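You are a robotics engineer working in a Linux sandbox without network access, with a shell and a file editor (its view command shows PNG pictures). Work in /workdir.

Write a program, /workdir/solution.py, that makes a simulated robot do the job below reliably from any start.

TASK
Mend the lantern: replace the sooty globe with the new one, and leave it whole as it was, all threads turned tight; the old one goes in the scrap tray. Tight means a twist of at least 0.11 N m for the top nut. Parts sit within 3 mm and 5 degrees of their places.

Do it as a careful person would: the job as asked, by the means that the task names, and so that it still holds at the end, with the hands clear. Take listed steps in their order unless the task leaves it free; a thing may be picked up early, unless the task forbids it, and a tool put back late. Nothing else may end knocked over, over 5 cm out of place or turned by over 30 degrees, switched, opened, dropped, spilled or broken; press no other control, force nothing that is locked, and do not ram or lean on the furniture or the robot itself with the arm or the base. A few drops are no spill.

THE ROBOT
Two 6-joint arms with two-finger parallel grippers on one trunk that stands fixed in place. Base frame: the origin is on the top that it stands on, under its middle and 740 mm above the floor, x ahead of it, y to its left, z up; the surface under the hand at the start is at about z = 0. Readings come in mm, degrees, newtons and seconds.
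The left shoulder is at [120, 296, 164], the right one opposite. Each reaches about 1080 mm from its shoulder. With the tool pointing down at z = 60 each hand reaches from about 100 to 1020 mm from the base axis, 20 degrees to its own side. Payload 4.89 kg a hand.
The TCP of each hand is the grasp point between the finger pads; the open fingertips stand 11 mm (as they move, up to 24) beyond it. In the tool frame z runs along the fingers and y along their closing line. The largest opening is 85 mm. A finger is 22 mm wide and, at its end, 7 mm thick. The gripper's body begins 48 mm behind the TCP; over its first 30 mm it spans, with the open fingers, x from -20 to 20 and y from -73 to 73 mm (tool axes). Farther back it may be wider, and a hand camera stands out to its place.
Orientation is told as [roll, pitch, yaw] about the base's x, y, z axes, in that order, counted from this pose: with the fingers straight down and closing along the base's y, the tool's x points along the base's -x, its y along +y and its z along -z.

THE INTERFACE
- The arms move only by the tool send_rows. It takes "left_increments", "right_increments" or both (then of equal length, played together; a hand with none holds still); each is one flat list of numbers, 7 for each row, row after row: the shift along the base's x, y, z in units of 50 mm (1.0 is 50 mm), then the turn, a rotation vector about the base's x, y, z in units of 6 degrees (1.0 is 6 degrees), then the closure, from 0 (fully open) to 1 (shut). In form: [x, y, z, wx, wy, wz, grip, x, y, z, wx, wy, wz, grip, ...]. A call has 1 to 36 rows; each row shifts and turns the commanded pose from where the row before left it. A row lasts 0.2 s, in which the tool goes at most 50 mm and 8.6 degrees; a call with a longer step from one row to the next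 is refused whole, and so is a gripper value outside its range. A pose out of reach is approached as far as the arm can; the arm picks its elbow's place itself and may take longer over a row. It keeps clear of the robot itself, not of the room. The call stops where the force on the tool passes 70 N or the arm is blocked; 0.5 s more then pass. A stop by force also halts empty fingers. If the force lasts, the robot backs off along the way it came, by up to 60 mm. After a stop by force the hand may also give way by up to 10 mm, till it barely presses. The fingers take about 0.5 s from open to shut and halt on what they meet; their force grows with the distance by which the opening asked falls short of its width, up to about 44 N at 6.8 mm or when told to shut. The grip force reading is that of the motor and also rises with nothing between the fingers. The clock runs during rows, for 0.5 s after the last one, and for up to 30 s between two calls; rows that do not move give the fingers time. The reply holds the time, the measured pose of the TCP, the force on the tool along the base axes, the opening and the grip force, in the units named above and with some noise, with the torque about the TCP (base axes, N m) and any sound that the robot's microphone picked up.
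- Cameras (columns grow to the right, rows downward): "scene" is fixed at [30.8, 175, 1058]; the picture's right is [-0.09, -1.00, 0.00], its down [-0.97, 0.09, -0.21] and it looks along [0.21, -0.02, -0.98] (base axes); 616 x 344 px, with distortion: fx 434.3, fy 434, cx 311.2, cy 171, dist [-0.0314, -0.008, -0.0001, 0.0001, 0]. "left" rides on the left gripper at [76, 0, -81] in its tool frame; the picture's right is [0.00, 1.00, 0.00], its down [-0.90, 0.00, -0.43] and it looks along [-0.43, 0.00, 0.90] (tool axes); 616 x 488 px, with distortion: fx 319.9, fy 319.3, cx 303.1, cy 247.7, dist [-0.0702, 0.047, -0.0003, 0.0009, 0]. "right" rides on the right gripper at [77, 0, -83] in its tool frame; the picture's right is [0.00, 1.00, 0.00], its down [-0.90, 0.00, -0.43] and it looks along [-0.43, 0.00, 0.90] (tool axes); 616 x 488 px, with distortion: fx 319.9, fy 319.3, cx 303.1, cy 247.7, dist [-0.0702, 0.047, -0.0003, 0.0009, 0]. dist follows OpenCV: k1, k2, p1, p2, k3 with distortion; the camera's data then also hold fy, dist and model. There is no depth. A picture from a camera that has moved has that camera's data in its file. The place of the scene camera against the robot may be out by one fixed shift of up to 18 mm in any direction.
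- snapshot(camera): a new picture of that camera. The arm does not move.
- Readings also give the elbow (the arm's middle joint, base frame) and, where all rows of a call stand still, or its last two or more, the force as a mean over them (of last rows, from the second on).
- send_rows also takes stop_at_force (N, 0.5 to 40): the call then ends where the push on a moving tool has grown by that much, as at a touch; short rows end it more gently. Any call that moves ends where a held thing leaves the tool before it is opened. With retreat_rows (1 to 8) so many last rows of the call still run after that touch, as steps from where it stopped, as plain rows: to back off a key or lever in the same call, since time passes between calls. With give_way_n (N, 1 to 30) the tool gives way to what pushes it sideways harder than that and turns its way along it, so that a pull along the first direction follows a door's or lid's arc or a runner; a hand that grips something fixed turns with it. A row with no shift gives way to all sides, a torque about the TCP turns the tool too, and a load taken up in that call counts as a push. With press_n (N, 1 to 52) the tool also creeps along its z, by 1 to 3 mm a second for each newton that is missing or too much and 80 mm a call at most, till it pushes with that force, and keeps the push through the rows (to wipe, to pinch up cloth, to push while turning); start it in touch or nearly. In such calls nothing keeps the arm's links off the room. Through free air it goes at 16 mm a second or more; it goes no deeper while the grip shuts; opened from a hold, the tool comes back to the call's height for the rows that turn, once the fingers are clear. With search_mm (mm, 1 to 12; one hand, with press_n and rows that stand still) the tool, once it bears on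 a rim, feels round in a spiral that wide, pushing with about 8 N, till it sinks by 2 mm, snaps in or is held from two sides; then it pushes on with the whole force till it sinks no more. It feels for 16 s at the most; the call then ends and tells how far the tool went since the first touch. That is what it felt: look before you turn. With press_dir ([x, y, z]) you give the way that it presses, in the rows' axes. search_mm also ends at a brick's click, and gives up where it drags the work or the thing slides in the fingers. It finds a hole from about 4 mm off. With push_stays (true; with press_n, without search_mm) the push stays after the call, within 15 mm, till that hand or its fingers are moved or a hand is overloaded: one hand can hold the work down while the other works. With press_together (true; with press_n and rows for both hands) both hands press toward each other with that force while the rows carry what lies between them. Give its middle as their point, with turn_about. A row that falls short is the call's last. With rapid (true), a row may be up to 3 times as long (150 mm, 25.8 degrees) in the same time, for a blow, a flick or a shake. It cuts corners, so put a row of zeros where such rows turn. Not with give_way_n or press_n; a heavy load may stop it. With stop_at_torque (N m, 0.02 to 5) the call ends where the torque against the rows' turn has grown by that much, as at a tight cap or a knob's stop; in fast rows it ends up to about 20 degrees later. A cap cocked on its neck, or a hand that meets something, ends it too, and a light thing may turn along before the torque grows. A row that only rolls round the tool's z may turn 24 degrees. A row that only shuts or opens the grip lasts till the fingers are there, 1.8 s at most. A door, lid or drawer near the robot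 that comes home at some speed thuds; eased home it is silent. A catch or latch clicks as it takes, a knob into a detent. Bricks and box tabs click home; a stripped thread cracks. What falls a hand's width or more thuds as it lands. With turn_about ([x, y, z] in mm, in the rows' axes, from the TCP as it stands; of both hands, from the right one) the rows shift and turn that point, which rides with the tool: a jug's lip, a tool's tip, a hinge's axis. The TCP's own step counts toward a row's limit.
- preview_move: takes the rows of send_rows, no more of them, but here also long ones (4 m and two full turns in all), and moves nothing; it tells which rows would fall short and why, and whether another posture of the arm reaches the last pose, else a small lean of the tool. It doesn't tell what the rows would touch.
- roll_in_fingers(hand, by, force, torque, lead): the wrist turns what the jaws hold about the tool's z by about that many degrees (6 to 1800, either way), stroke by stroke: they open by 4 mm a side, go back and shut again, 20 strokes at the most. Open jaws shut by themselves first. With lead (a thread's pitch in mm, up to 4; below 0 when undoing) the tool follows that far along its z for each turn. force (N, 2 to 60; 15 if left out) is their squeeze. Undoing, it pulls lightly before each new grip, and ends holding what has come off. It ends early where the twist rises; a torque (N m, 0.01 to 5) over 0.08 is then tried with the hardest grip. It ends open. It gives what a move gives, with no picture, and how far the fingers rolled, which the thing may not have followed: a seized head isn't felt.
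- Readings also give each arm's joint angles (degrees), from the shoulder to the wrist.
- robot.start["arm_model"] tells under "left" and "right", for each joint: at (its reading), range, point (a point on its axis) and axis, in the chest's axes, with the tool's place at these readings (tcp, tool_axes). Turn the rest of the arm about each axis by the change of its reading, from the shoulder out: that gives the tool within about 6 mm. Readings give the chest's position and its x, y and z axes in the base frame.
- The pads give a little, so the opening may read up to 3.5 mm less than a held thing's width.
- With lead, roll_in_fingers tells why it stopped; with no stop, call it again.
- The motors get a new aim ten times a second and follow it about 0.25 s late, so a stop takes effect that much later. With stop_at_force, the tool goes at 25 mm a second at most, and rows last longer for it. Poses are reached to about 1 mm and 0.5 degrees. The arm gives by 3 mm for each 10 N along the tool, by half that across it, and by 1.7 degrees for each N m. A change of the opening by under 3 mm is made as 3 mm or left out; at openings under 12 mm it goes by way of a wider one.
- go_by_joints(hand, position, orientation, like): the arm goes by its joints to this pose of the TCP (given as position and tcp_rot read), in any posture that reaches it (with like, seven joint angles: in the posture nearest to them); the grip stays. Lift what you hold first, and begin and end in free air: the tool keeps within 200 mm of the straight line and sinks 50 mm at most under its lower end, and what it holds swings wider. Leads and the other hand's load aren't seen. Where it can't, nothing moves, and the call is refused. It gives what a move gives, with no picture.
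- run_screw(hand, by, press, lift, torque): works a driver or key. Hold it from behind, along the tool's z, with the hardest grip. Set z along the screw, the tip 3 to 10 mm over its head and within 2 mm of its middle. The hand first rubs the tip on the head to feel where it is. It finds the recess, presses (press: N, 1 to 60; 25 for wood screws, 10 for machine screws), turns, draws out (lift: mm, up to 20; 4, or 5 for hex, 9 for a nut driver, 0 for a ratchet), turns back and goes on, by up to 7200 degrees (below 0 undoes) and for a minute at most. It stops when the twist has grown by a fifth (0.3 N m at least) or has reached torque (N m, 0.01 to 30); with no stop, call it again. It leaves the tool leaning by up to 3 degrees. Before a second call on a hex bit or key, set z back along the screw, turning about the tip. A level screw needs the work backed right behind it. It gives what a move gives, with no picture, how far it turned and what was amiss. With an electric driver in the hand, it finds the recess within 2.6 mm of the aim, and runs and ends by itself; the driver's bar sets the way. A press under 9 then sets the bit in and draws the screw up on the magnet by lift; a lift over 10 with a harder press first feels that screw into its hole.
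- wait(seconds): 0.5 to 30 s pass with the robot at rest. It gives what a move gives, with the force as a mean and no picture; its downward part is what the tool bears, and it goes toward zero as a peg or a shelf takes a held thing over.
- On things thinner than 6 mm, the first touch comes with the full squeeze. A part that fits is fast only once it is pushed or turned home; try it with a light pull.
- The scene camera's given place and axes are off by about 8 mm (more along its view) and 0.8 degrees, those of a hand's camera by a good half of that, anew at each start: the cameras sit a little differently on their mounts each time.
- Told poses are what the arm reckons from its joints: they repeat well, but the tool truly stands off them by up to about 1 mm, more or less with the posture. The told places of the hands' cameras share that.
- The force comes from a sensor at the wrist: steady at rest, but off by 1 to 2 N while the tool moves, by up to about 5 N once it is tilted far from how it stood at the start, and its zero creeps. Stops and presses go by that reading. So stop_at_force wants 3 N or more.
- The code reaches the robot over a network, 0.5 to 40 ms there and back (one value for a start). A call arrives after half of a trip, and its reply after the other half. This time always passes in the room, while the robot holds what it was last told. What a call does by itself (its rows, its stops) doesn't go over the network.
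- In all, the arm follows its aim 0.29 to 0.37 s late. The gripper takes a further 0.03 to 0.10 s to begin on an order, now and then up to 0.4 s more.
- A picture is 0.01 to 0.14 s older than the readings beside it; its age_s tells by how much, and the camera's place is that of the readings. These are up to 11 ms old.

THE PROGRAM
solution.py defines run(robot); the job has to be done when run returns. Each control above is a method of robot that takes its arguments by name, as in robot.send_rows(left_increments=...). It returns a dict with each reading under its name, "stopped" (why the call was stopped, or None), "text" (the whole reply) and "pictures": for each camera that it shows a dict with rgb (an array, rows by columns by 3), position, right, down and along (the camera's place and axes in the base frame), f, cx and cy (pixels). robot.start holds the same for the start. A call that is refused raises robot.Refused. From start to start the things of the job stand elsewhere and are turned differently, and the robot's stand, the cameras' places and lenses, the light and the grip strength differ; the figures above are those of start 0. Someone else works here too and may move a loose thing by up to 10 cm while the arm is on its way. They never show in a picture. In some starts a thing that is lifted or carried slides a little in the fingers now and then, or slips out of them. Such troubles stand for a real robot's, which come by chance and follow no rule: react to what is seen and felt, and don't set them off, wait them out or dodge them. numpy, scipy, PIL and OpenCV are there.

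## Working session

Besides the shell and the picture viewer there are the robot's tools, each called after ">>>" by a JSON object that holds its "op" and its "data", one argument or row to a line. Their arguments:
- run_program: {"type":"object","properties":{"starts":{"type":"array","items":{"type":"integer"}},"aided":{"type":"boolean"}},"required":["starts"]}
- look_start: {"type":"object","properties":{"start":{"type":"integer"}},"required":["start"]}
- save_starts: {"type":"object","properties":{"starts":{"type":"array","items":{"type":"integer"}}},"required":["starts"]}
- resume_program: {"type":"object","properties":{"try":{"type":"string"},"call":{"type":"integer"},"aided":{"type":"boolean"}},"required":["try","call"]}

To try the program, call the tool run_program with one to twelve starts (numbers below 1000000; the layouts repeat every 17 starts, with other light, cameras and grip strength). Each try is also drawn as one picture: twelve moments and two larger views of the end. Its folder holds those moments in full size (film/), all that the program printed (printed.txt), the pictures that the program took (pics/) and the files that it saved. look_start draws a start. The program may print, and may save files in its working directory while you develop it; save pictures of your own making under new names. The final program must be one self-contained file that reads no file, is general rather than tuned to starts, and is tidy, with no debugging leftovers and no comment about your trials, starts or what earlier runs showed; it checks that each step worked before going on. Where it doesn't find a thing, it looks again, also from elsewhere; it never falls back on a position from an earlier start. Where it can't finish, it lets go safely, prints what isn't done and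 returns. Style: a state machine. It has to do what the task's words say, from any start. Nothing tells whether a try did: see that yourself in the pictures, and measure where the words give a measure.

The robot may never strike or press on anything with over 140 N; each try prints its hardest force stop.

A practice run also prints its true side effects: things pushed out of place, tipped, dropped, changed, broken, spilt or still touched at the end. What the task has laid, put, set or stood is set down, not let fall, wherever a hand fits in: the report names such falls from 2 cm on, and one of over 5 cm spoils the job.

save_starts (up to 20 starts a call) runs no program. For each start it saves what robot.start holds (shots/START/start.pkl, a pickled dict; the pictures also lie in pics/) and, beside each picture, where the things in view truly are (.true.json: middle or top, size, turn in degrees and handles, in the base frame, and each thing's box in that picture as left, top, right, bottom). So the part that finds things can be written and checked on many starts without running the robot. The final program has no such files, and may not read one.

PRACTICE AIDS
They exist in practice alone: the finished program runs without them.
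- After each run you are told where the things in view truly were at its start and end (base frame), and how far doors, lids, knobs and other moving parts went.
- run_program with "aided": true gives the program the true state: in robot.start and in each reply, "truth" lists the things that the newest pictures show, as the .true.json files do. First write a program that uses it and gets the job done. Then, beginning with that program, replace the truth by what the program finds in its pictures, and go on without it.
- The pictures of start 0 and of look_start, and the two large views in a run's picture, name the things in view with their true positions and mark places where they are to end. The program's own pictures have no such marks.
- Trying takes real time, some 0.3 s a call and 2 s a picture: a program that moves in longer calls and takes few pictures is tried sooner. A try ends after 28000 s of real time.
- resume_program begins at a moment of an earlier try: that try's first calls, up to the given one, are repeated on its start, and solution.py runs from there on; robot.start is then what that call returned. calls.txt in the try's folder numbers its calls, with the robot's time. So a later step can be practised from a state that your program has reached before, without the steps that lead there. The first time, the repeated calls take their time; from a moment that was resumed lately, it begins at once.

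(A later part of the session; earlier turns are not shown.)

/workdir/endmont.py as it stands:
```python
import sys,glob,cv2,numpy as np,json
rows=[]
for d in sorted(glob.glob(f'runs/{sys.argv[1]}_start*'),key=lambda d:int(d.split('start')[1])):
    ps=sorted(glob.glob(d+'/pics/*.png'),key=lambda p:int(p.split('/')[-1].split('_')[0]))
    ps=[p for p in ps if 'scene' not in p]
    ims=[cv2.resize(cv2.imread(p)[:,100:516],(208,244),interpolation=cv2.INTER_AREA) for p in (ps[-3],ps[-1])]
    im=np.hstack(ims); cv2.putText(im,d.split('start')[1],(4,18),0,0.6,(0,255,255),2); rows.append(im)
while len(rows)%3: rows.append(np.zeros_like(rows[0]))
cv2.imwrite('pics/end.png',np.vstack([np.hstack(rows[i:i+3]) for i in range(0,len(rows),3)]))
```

```bash
cd /workdir && cat src/30_vision.py src/40_search.py | grep -v '^ *note(' | grep -n -E '^\s*(#|""")|  # ' | cut -c1-150
```

```text
1:# ---------------------------------------------------------------------------------------------
2:# Pictures
5:    """How far the fingertips stand beyond the TCP at this opening."""
10:    """A picture with its camera's place, which `mount` (shift and turn in its own axes) corrects."""
42:        """The same view, blind where these bodies stand."""
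54:        """1 where the picture shows the room, 0 on the hand's own fingers and at its border."""
71:        """Gains that give the wooden top the same colour under any light."""
96:# ---------------------------------------------------------------------------------------------
97:# Fitting outlines
101:    """Shapes stacked on one axis, each at its height over the body's foot."""
108:        """The body shifted by change[:3] and leaned by change[3:5] about its foot."""
118:        """Upright columns (x, y, radius, top, bottom) that cover it slice by slice."""
131:        """The place under its middle, level with its lowest point."""
135:        """Which sight lines meet these of its shapes before their point (or also beyond it)."""
150:SILHOUETTES = ("blue", "gold", "glass", "grey")   # kinds of edge that have the room behind them
154:    """The body's edges that the view should show: (kind, points in its axes, pixels, normals, scale)."""
197:    """The offset along each normal, within span pixels, of an edge of this kind; NaN for none."""
243:    """The body moved to where its outline lies on the views' edges, with the share that does.
247:    """
287:# ---------------------------------------------------------------------------------------------
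288:# Searching
290:SURE, LIKELY = 0.6, 0.35   # shares of an outline that lie on edges of the picture
299:    """A level grid over an area, on which views are laid out as seen from above."""
307:        """How strongly each cell at height z shows the mark (0 to 1), and whether it is in view."""
325:        """For each cell, the marked share of the patch round it; 0 where too little is in view."""
332:        """The best cells as (place, score), each some way from the others."""
345:    """The likeliest (place, score) in the area for these stacked shapes, standing at height z."""
359:    """The doubt of a body that rests on a level top: it may be anywhere and, if it lies, turned any way."""
364:    """Those guesses whose outline the view bears out, each moved to fit; the best first."""
371:    """Whether the views belie this guess at a nut that rests on an end: only its underside has a hole."""
382:    """The grey oblong on the wood: its middle, how well the view shows it, and how it is turned."""
398:    """The places on which (place, weight) sightings agree, with their summed weights, heaviest first."""
409:    """The cells in which some view shows the bare top."""
```

```bash
cd /workdir && cp solution.py final_c.py
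```

```text
(no output)
```

>>> {"op": "run_program", "data": {
  "starts": [105,106,107,108,109,110,111,112,113,114,115,116]
}}

```text
start 105: the program ran to its end; ended at 663 s after 419 calls; force stops 0; side effects: none; picture: runs/047_start105/film.png
truly, at the start (base frame, mm): lantern tank middle [161.0, 127.0, 97.0], turned -91.0 degrees; new globe middle [204.0, -34.0, 35.0], turned 99.0 degrees; lantern hood middle [161.0, 127.0, 165.0], turned -91.0 degrees; top nut middle [161.0, 127.0, 194.0], turned -91.0 degrees; sooty globe middle [161.0, 127.0, 119.0], turned -91.0 degrees; scrap tray top [280.0, 450.0, 4.0], turned -90.0 degrees; scrap tray middle [280.0, 450.0, 13.0], turned -90.0 degrees; lantern leaflet middle [619.0, 384.0, 133.0], turned -106.0 degrees
truly, at the end (base frame, mm): lantern tank middle [159.0, 126.0, 97.0], turned -91.0 degrees; new globe middle [159.0, 126.0, 119.0], turned 112.0 degrees; lantern hood middle [159.0, 126.0, 164.0], turned -92.0 degrees; top nut middle [159.0, 126.0, 194.0], turned -116.0 degrees; sooty globe middle [276.0, 448.0, 39.0], turned -59.0 degrees; scrap tray top [280.0, 450.0, 4.0], turned -90.0 degrees; lantern leaflet middle [619.0, 384.0, 133.0], turned -106.0 degrees; scrap tray middle [280.0, 450.0, 13.0], turned -90.0 degrees
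take: the part has slipped out of the left hand
take: the sooty globe is not as it was
thread: the part has slipped out of the left hand
The lantern is mended.

start 106: the program ran to its end; ended at 488 s after 282 calls; force stops 0; side effects: none; picture: runs/047_start106/film.png
truly, at the start (base frame, mm): lantern tank middle [223.0, 199.0, 97.0], turned -165.0 degrees; new globe middle [141.0, 48.0, 35.0], turned 125.0 degrees; lantern hood middle [223.0, 199.0, 165.0], turned -165.0 degrees; top nut middle [223.0, 199.0, 194.0], turned -165.0 degrees; scrap tray top [445.0, 403.0, 4.0], turned -135.0 degrees; lantern leaflet middle [623.0, 162.0, 133.0], turned -117.0 degrees; scrap tray middle [445.0, 403.0, 13.0], turned -135.0 degrees
truly, at the end (base frame, mm): lantern tank middle [224.0, 201.0, 97.0], turned -164.0 degrees; lantern hood middle [224.0, 201.0, 164.0], turned 171.0 degrees; top nut middle [224.0, 201.0, 194.0], turned -174.0 degrees; sooty globe middle [448.0, 402.0, 39.0], turned -147.0 degrees; scrap tray top [445.0, 403.0, 4.0], turned -135.0 degrees; scrap tray middle [445.0, 403.0, 13.0], turned -135.0 degrees
The lantern is mended.

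start 107: the program ran to its end; ended at 586 s after 335 calls; force stops 0; side effects: none; picture: runs/047_start107/film.png
truly, at the start (base frame, mm): lantern tank middle [337.0, 168.0, 97.0], turned -169.0 degrees; new globe middle [164.0, 102.0, 35.0], turned -106.0 degrees; lantern hood middle [337.0, 168.0, 165.0], turned -169.0 degrees; top nut middle [337.0, 168.0, 194.0], turned -169.0 degrees; sooty globe middle [337.0, 168.0, 119.0], turned -169.0 degrees; scrap tray top [445.0, 403.0, 4.0], turned -135.0 degrees; lantern leaflet middle [660.0, 158.0, 133.0], turned -137.0 degrees; scrap tray middle [445.0, 403.0, 13.0], turned -135.0 degrees
truly, at the end (base frame, mm): lantern tank middle [337.0, 166.0, 97.0], turned -167.0 degrees; lantern hood middle [337.0, 166.0, 164.0], turned -173.0 degrees; top nut middle [337.0, 166.0, 194.0], turned 96.0 degrees; sooty globe middle [448.0, 401.0, 39.0], turned -170.0 degrees; scrap tray top [445.0, 403.0, 4.0], turned -135.0 degrees; scrap tray middle [445.0, 403.0, 13.0], turned -135.0 degrees
seat: the part has slipped out of the left hand
The lantern is mended.

start 108: the program ran to its end; ended at 507 s after 293 calls; force stops 0; side effects: none; picture: runs/047_start108/film.png
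truly, at the start (base frame, mm): lantern tank middle [177.0, 12.0, 97.0], turned -163.0 degrees; new globe middle [110.0, -125.0, 35.0], turned -75.0 degrees; lantern hood middle [177.0, 12.0, 165.0], turned -163.0 degrees; top nut middle [177.0, 12.0, 194.0], turned -163.0 degrees; scrap tray top [304.0, 262.0, 4.0], turned -135.0 degrees; lantern leaflet middle [590.0, 75.0, 133.0], turned -144.0 degrees
truly, at the end (base frame, mm): lantern tank middle [179.0, 13.0, 97.0], turned -162.0 degrees; new globe middle [179.0, 12.0, 119.0], turned -61.0 degrees; lantern hood middle [179.0, 12.0, 164.0], turned -127.0 degrees; top nut middle [179.0, 13.0, 194.0], turned 71.0 degrees; sooty globe middle [306.0, 262.0, 39.0], turned -122.0 degrees; scrap tray top [304.0, 262.0, 4.0], turned -135.0 degrees; scrap tray middle [304.0, 262.0, 13.0], turned -135.0 degrees
The lantern is mended.

start 109: the program ran to its end; ended at 513 s after 293 calls; force stops 0; side effects: none; picture: runs/047_start109/film.png
truly, at the start (base frame, mm): lantern tank middle [40.0, 153.0, 97.0], turned -113.0 degrees; new globe middle [251.0, 69.0, 35.0], turned -57.0 degrees; lantern hood middle [40.0, 153.0, 165.0], turned -113.0 degrees; top nut middle [40.0, 153.0, 194.0], turned -113.0 degrees; sooty globe middle [40.0, 153.0, 119.0], turned -113.0 degrees; scrap tray top [375.0, 332.0, 4.0], turned -135.0 degrees; scrap tray middle [375.0, 332.0, 13.0], turned -135.0 degrees
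truly, at the end (base frame, mm): lantern tank middle [39.0, 152.0, 97.0], turned -112.0 degrees; new globe middle [39.0, 152.0, 119.0], turned -79.0 degrees; lantern hood middle [39.0, 152.0, 164.0], turned -81.0 degrees; top nut middle [39.0, 152.0, 194.0], turned -114.0 degrees; sooty globe middle [377.0, 333.0, 39.0], turned -57.0 degrees; scrap tray top [375.0, 332.0, 4.0], turned -135.0 degrees; scrap tray middle [375.0, 332.0, 13.0], turned -135.0 degrees
The lantern is mended.

start 110: the program ran to its end; ended at 489 s after 285 calls; force stops 0; side effects: none; picture: runs/047_start110/film.png
truly, at the start (base frame, mm): lantern tank middle [216.0, 108.0, 97.0], turned -68.0 degrees; new globe middle [99.0, -43.0, 35.0], turned 29.0 degrees; lantern hood middle [216.0, 108.0, 165.0], turned -68.0 degrees; top nut middle [216.0, 108.0, 194.0], turned -68.0 degrees; sooty globe middle [216.0, 108.0, 119.0], turned -68.0 degrees; scrap tray top [375.0, 332.0, 4.0], turned -135.0 degrees; lantern leaflet middle [572.0, 24.0, 133.0], turned -148.0 degrees
truly, at the end (base frame, mm): lantern tank middle [214.0, 105.0, 97.0], turned -65.0 degrees; new globe middle [214.0, 105.0, 119.0], turned 61.0 degrees; lantern hood middle [213.0, 105.0, 164.0], turned -56.0 degrees; top nut middle [214.0, 105.0, 194.0], turned -78.0 degrees; sooty globe middle [374.0, 332.0, 39.0], turned -40.0 degrees; scrap tray top [375.0, 332.0, 4.0], turned -135.0 degrees; scrap tray middle [375.0, 332.0, 13.0], turned -135.0 degrees
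The lantern is mended.

start 111: the program ran to its end; ended at 517 s after 314 calls; force stops 0; side effects: none; picture: runs/047_start111/film.png
truly, at the start (base frame, mm): lantern tank middle [230.0, 111.0, 97.0], turned -146.0 degrees; new globe middle [103.0, 162.0, 35.0], turned 62.0 degrees; lantern hood middle [230.0, 111.0, 165.0], turned -146.0 degrees; top nut middle [230.0, 111.0, 194.0], turned -146.0 degrees; scrap tray top [445.0, 403.0, 4.0], turned -135.0 degrees; scrap tray middle [445.0, 403.0, 13.0], turned -135.0 degrees
truly, at the end (base frame, mm): lantern tank middle [228.0, 109.0, 97.0], turned -146.0 degrees; lantern hood middle [228.0, 109.0, 164.0], turned -140.0 degrees; top nut middle [228.0, 109.0, 194.0], turned -131.0 degrees; sooty globe middle [448.0, 402.0, 39.0], turned -115.0 degrees; scrap tray top [445.0, 403.0, 4.0], turned -135.0 degrees; scrap tray middle [445.0, 403.0, 13.0], turned -135.0 degrees
park: the part has slipped out of the left hand
The lantern is mended.

start 112: the program ran to its end; ended at 661 s after 422 calls; force stops 0; side effects: none; picture: runs/047_start112/film.png
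truly, at the start (base frame, mm): lantern tank middle [131.0, -15.0, 97.0], turned -95.0 degrees; new globe middle [199.0, -178.0, 35.0], turned -23.0 degrees; lantern hood middle [131.0, -15.0, 165.0], turned -95.0 degrees; top nut middle [131.0, -15.0, 194.0], turned -95.0 degrees; scrap tray top [191.0, 146.0, 4.0], turned 7.0 degrees; lantern leaflet middle [517.0, 388.0, 133.0], turned -100.0 degrees
truly, at the end (base frame, mm): lantern tank middle [127.0, -15.0, 97.0], turned -96.0 degrees; new globe middle [128.0, -15.0, 119.0], turned 68.0 degrees; lantern hood middle [127.0, -16.0, 164.0], turned -100.0 degrees; top nut middle [127.0, -15.0, 194.0], turned -136.0 degrees; sooty globe middle [190.0, 148.0, 39.0], turned -32.0 degrees; scrap tray top [191.0, 146.0, 4.0], turned 7.0 degrees; lantern leaflet middle [517.0, 388.0, 133.0], turned -100.0 degrees
seat: the part has slipped out of the left hand
The lantern is mended.

start 113: the program ran to its end; ended at 497 s after 279 calls; force stops 0; side effects: none; picture: runs/047_start113/film.png
truly, at the start (base frame, mm): lantern tank middle [273.0, 1.0, 97.0], turned -154.0 degrees; new globe middle [102.0, 90.0, 35.0], turned 52.0 degrees; lantern hood middle [273.0, 1.0, 165.0], turned -154.0 degrees; top nut middle [273.0, 1.0, 194.0], turned -154.0 degrees; sooty globe middle [273.0, 1.0, 119.0], turned -154.0 degrees; scrap tray top [375.0, 332.0, 4.0], turned -135.0 degrees; lantern leaflet middle [650.0, 211.0, 133.0], turned -149.0 degrees; scrap tray middle [375.0, 332.0, 13.0], turned -135.0 degrees
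truly, at the end (base frame, mm): lantern tank middle [271.0, 0.0, 97.0], turned -153.0 degrees; lantern hood middle [271.0, 1.0, 164.0], turned -150.0 degrees; top nut middle [271.0, 0.0, 194.0], turned 91.0 degrees; sooty globe middle [378.0, 331.0, 39.0], turned -128.0 degrees; scrap tray top [375.0, 332.0, 4.0], turned -135.0 degrees; scrap tray middle [375.0, 332.0, 13.0], turned -135.0 degrees
The lantern is mended.

start 114: the program ran to its end; ended at 760 s after 466 calls; force stops 0; side effects: none; picture: runs/047_start114/film.png
truly, at the start (base frame, mm): lantern tank middle [206.0, 155.0, 97.0], turned -168.0 degrees; new globe middle [181.0, -94.0, 35.0], turned 16.0 degrees; lantern hood middle [206.0, 155.0, 165.0], turned -168.0 degrees; top nut middle [206.0, 155.0, 194.0], turned -168.0 degrees; scrap tray top [445.0, 403.0, 4.0], turned -135.0 degrees
truly, at the end (base frame, mm): lantern tank middle [205.0, 152.0, 97.0], turned -166.0 degrees; lantern hood middle [204.0, 152.0, 164.0], turned -140.0 degrees; top nut middle [205.0, 152.0, 194.0], turned 14.0 degrees; sooty globe middle [448.0, 402.0, 39.0], turned -148.0 degrees; scrap tray top [445.0, 403.0, 4.0], turned -135.0 degrees; scrap tray middle [445.0, 403.0, 13.0], turned -135.0 degrees
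thread: the part has slipped out of the left hand
park: the part has slipped out of the left hand
thread: the part has slipped out of the left hand
The lantern is mended.

start 115: the program ran to its end; ended at 513 s after 286 calls; force stops 0; side effects: none; picture: runs/047_start115/film.png
truly, at the start (base frame, mm): lantern tank middle [287.0, 135.0, 97.0], turned -73.0 degrees; new globe middle [49.0, 114.0, 35.0], turned -126.0 degrees; lantern hood middle [287.0, 135.0, 165.0], turned -73.0 degrees; top nut middle [287.0, 135.0, 194.0], turned -73.0 degrees; scrap tray top [445.0, 403.0, 4.0], turned -135.0 degrees; lantern leaflet middle [679.0, 149.0, 133.0], turned -134.0 degrees; scrap tray middle [445.0, 403.0, 13.0], turned -135.0 degrees
truly, at the end (base frame, mm): lantern tank middle [286.0, 133.0, 97.0], turned -72.0 degrees; lantern hood middle [285.0, 133.0, 164.0], turned -7.0 degrees; top nut middle [286.0, 133.0, 194.0], turned -81.0 degrees; sooty globe middle [445.0, 401.0, 39.0], turned -54.0 degrees; scrap tray top [445.0, 403.0, 4.0], turned -135.0 degrees; scrap tray middle [445.0, 403.0, 13.0], turned -135.0 degrees
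The lantern is mended.

start 116: the program ran to its end; ended at 543 s after 343 calls; force stops 0; side effects: none; picture: runs/047_start116/film.png
truly, at the start (base frame, mm): lantern tank middle [207.0, 47.0, 97.0], turned -109.0 degrees; new globe middle [295.0, -127.0, 35.0], turned 3.0 degrees; lantern hood middle [207.0, 47.0, 165.0], turned -109.0 degrees; top nut middle [207.0, 47.0, 194.0], turned -109.0 degrees; scrap tray top [280.0, 350.0, 4.0], turned -90.0 degrees; lantern leaflet middle [562.0, 404.0, 133.0], turned -91.0 degrees
truly, at the end (base frame, mm): lantern tank middle [209.0, 48.0, 97.0], turned -109.0 degrees; lantern hood middle [210.0, 48.0, 164.0], turned -85.0 degrees; top nut middle [209.0, 48.0, 194.0], turned -120.0 degrees; sooty globe middle [277.0, 353.0, 39.0], turned -48.0 degrees; scrap tray top [280.0, 350.0, 4.0], turned -90.0 degrees; lantern leaflet middle [562.0, 404.0, 133.0], turned -91.0 degrees; scrap tray middle [280.0, 350.0, 13.0], turned -90.0 degrees
seat: the part has slipped out of the left hand
The lantern is mended.
```

```bash
cd /workdir && cmp solution.py final_c.py && python endmont.py 047; for d in runs/0*; do [ -f $d/log.txt ] && grep " SNAP " $d/log.txt | grep -o "new\[[^]]*\]y-\?[0-9]*t[0-9]*" | tail -1 | grep -v "t0$" | sed "s|^|$d |"; done | head; grep -l "t1[78][0-9]" runs/*/log.txt | wc -l; grep -oh "\(new\|soo\)\[[^]]*\]y-\?[0-9]*t1[0-9][0-9]" runs/*/log.txt | sed 's/\[.*t/ t/' | sort | uniq -c
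```

```text
runs/018_start12 new[271.0, -6.0, 64.0]y135t43
runs/018_start13 new[287.0, 135.0, 119.0]y120t180
runs/018_start14 new[207.0, 45.0, 119.0]y86t180
13
      2 new t170
      1 new t179
    234 new t180
      1 soo t170
      2 soo t179
    166 soo t180
```

View /workdir/pics/end.png

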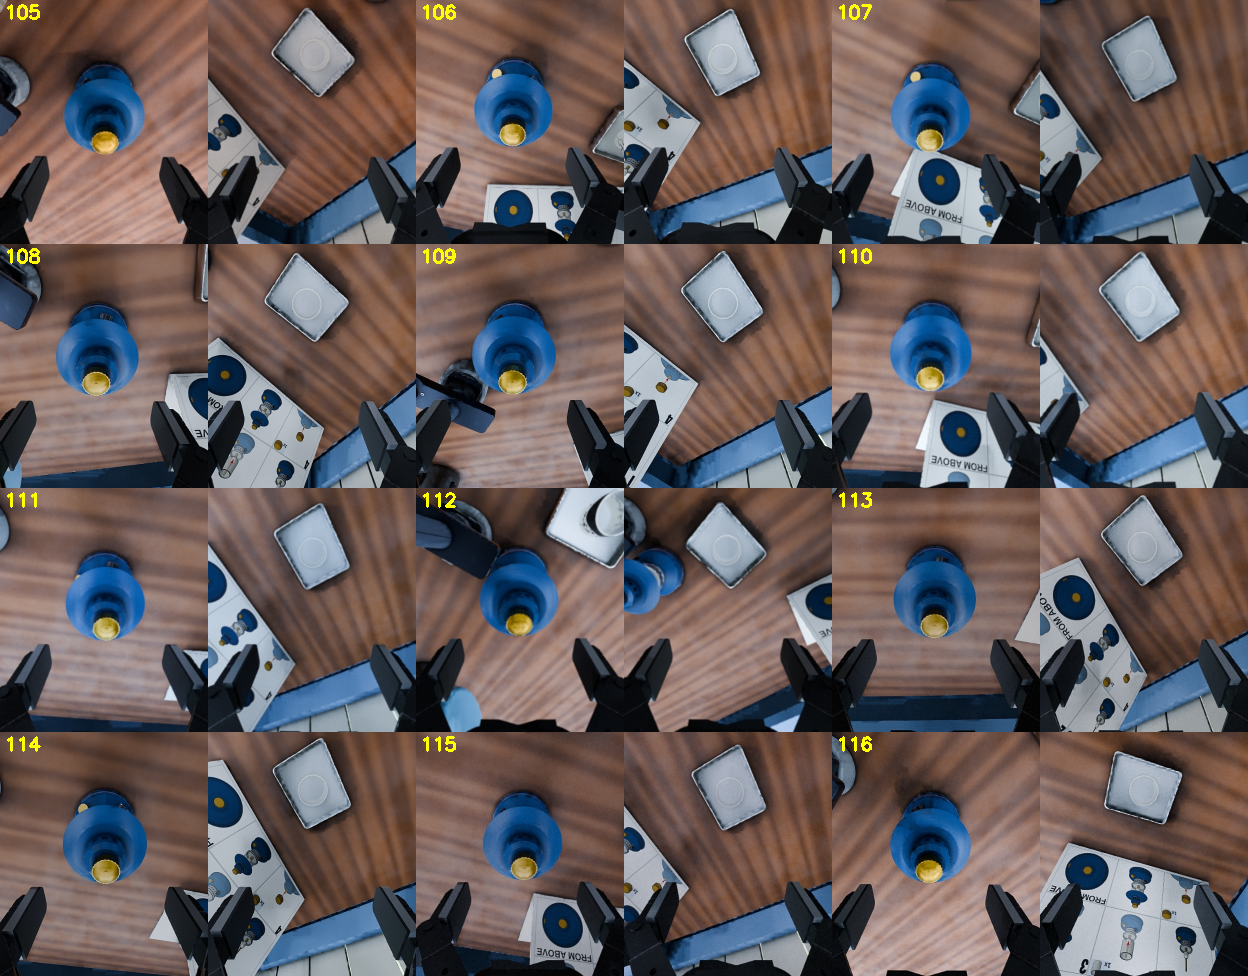

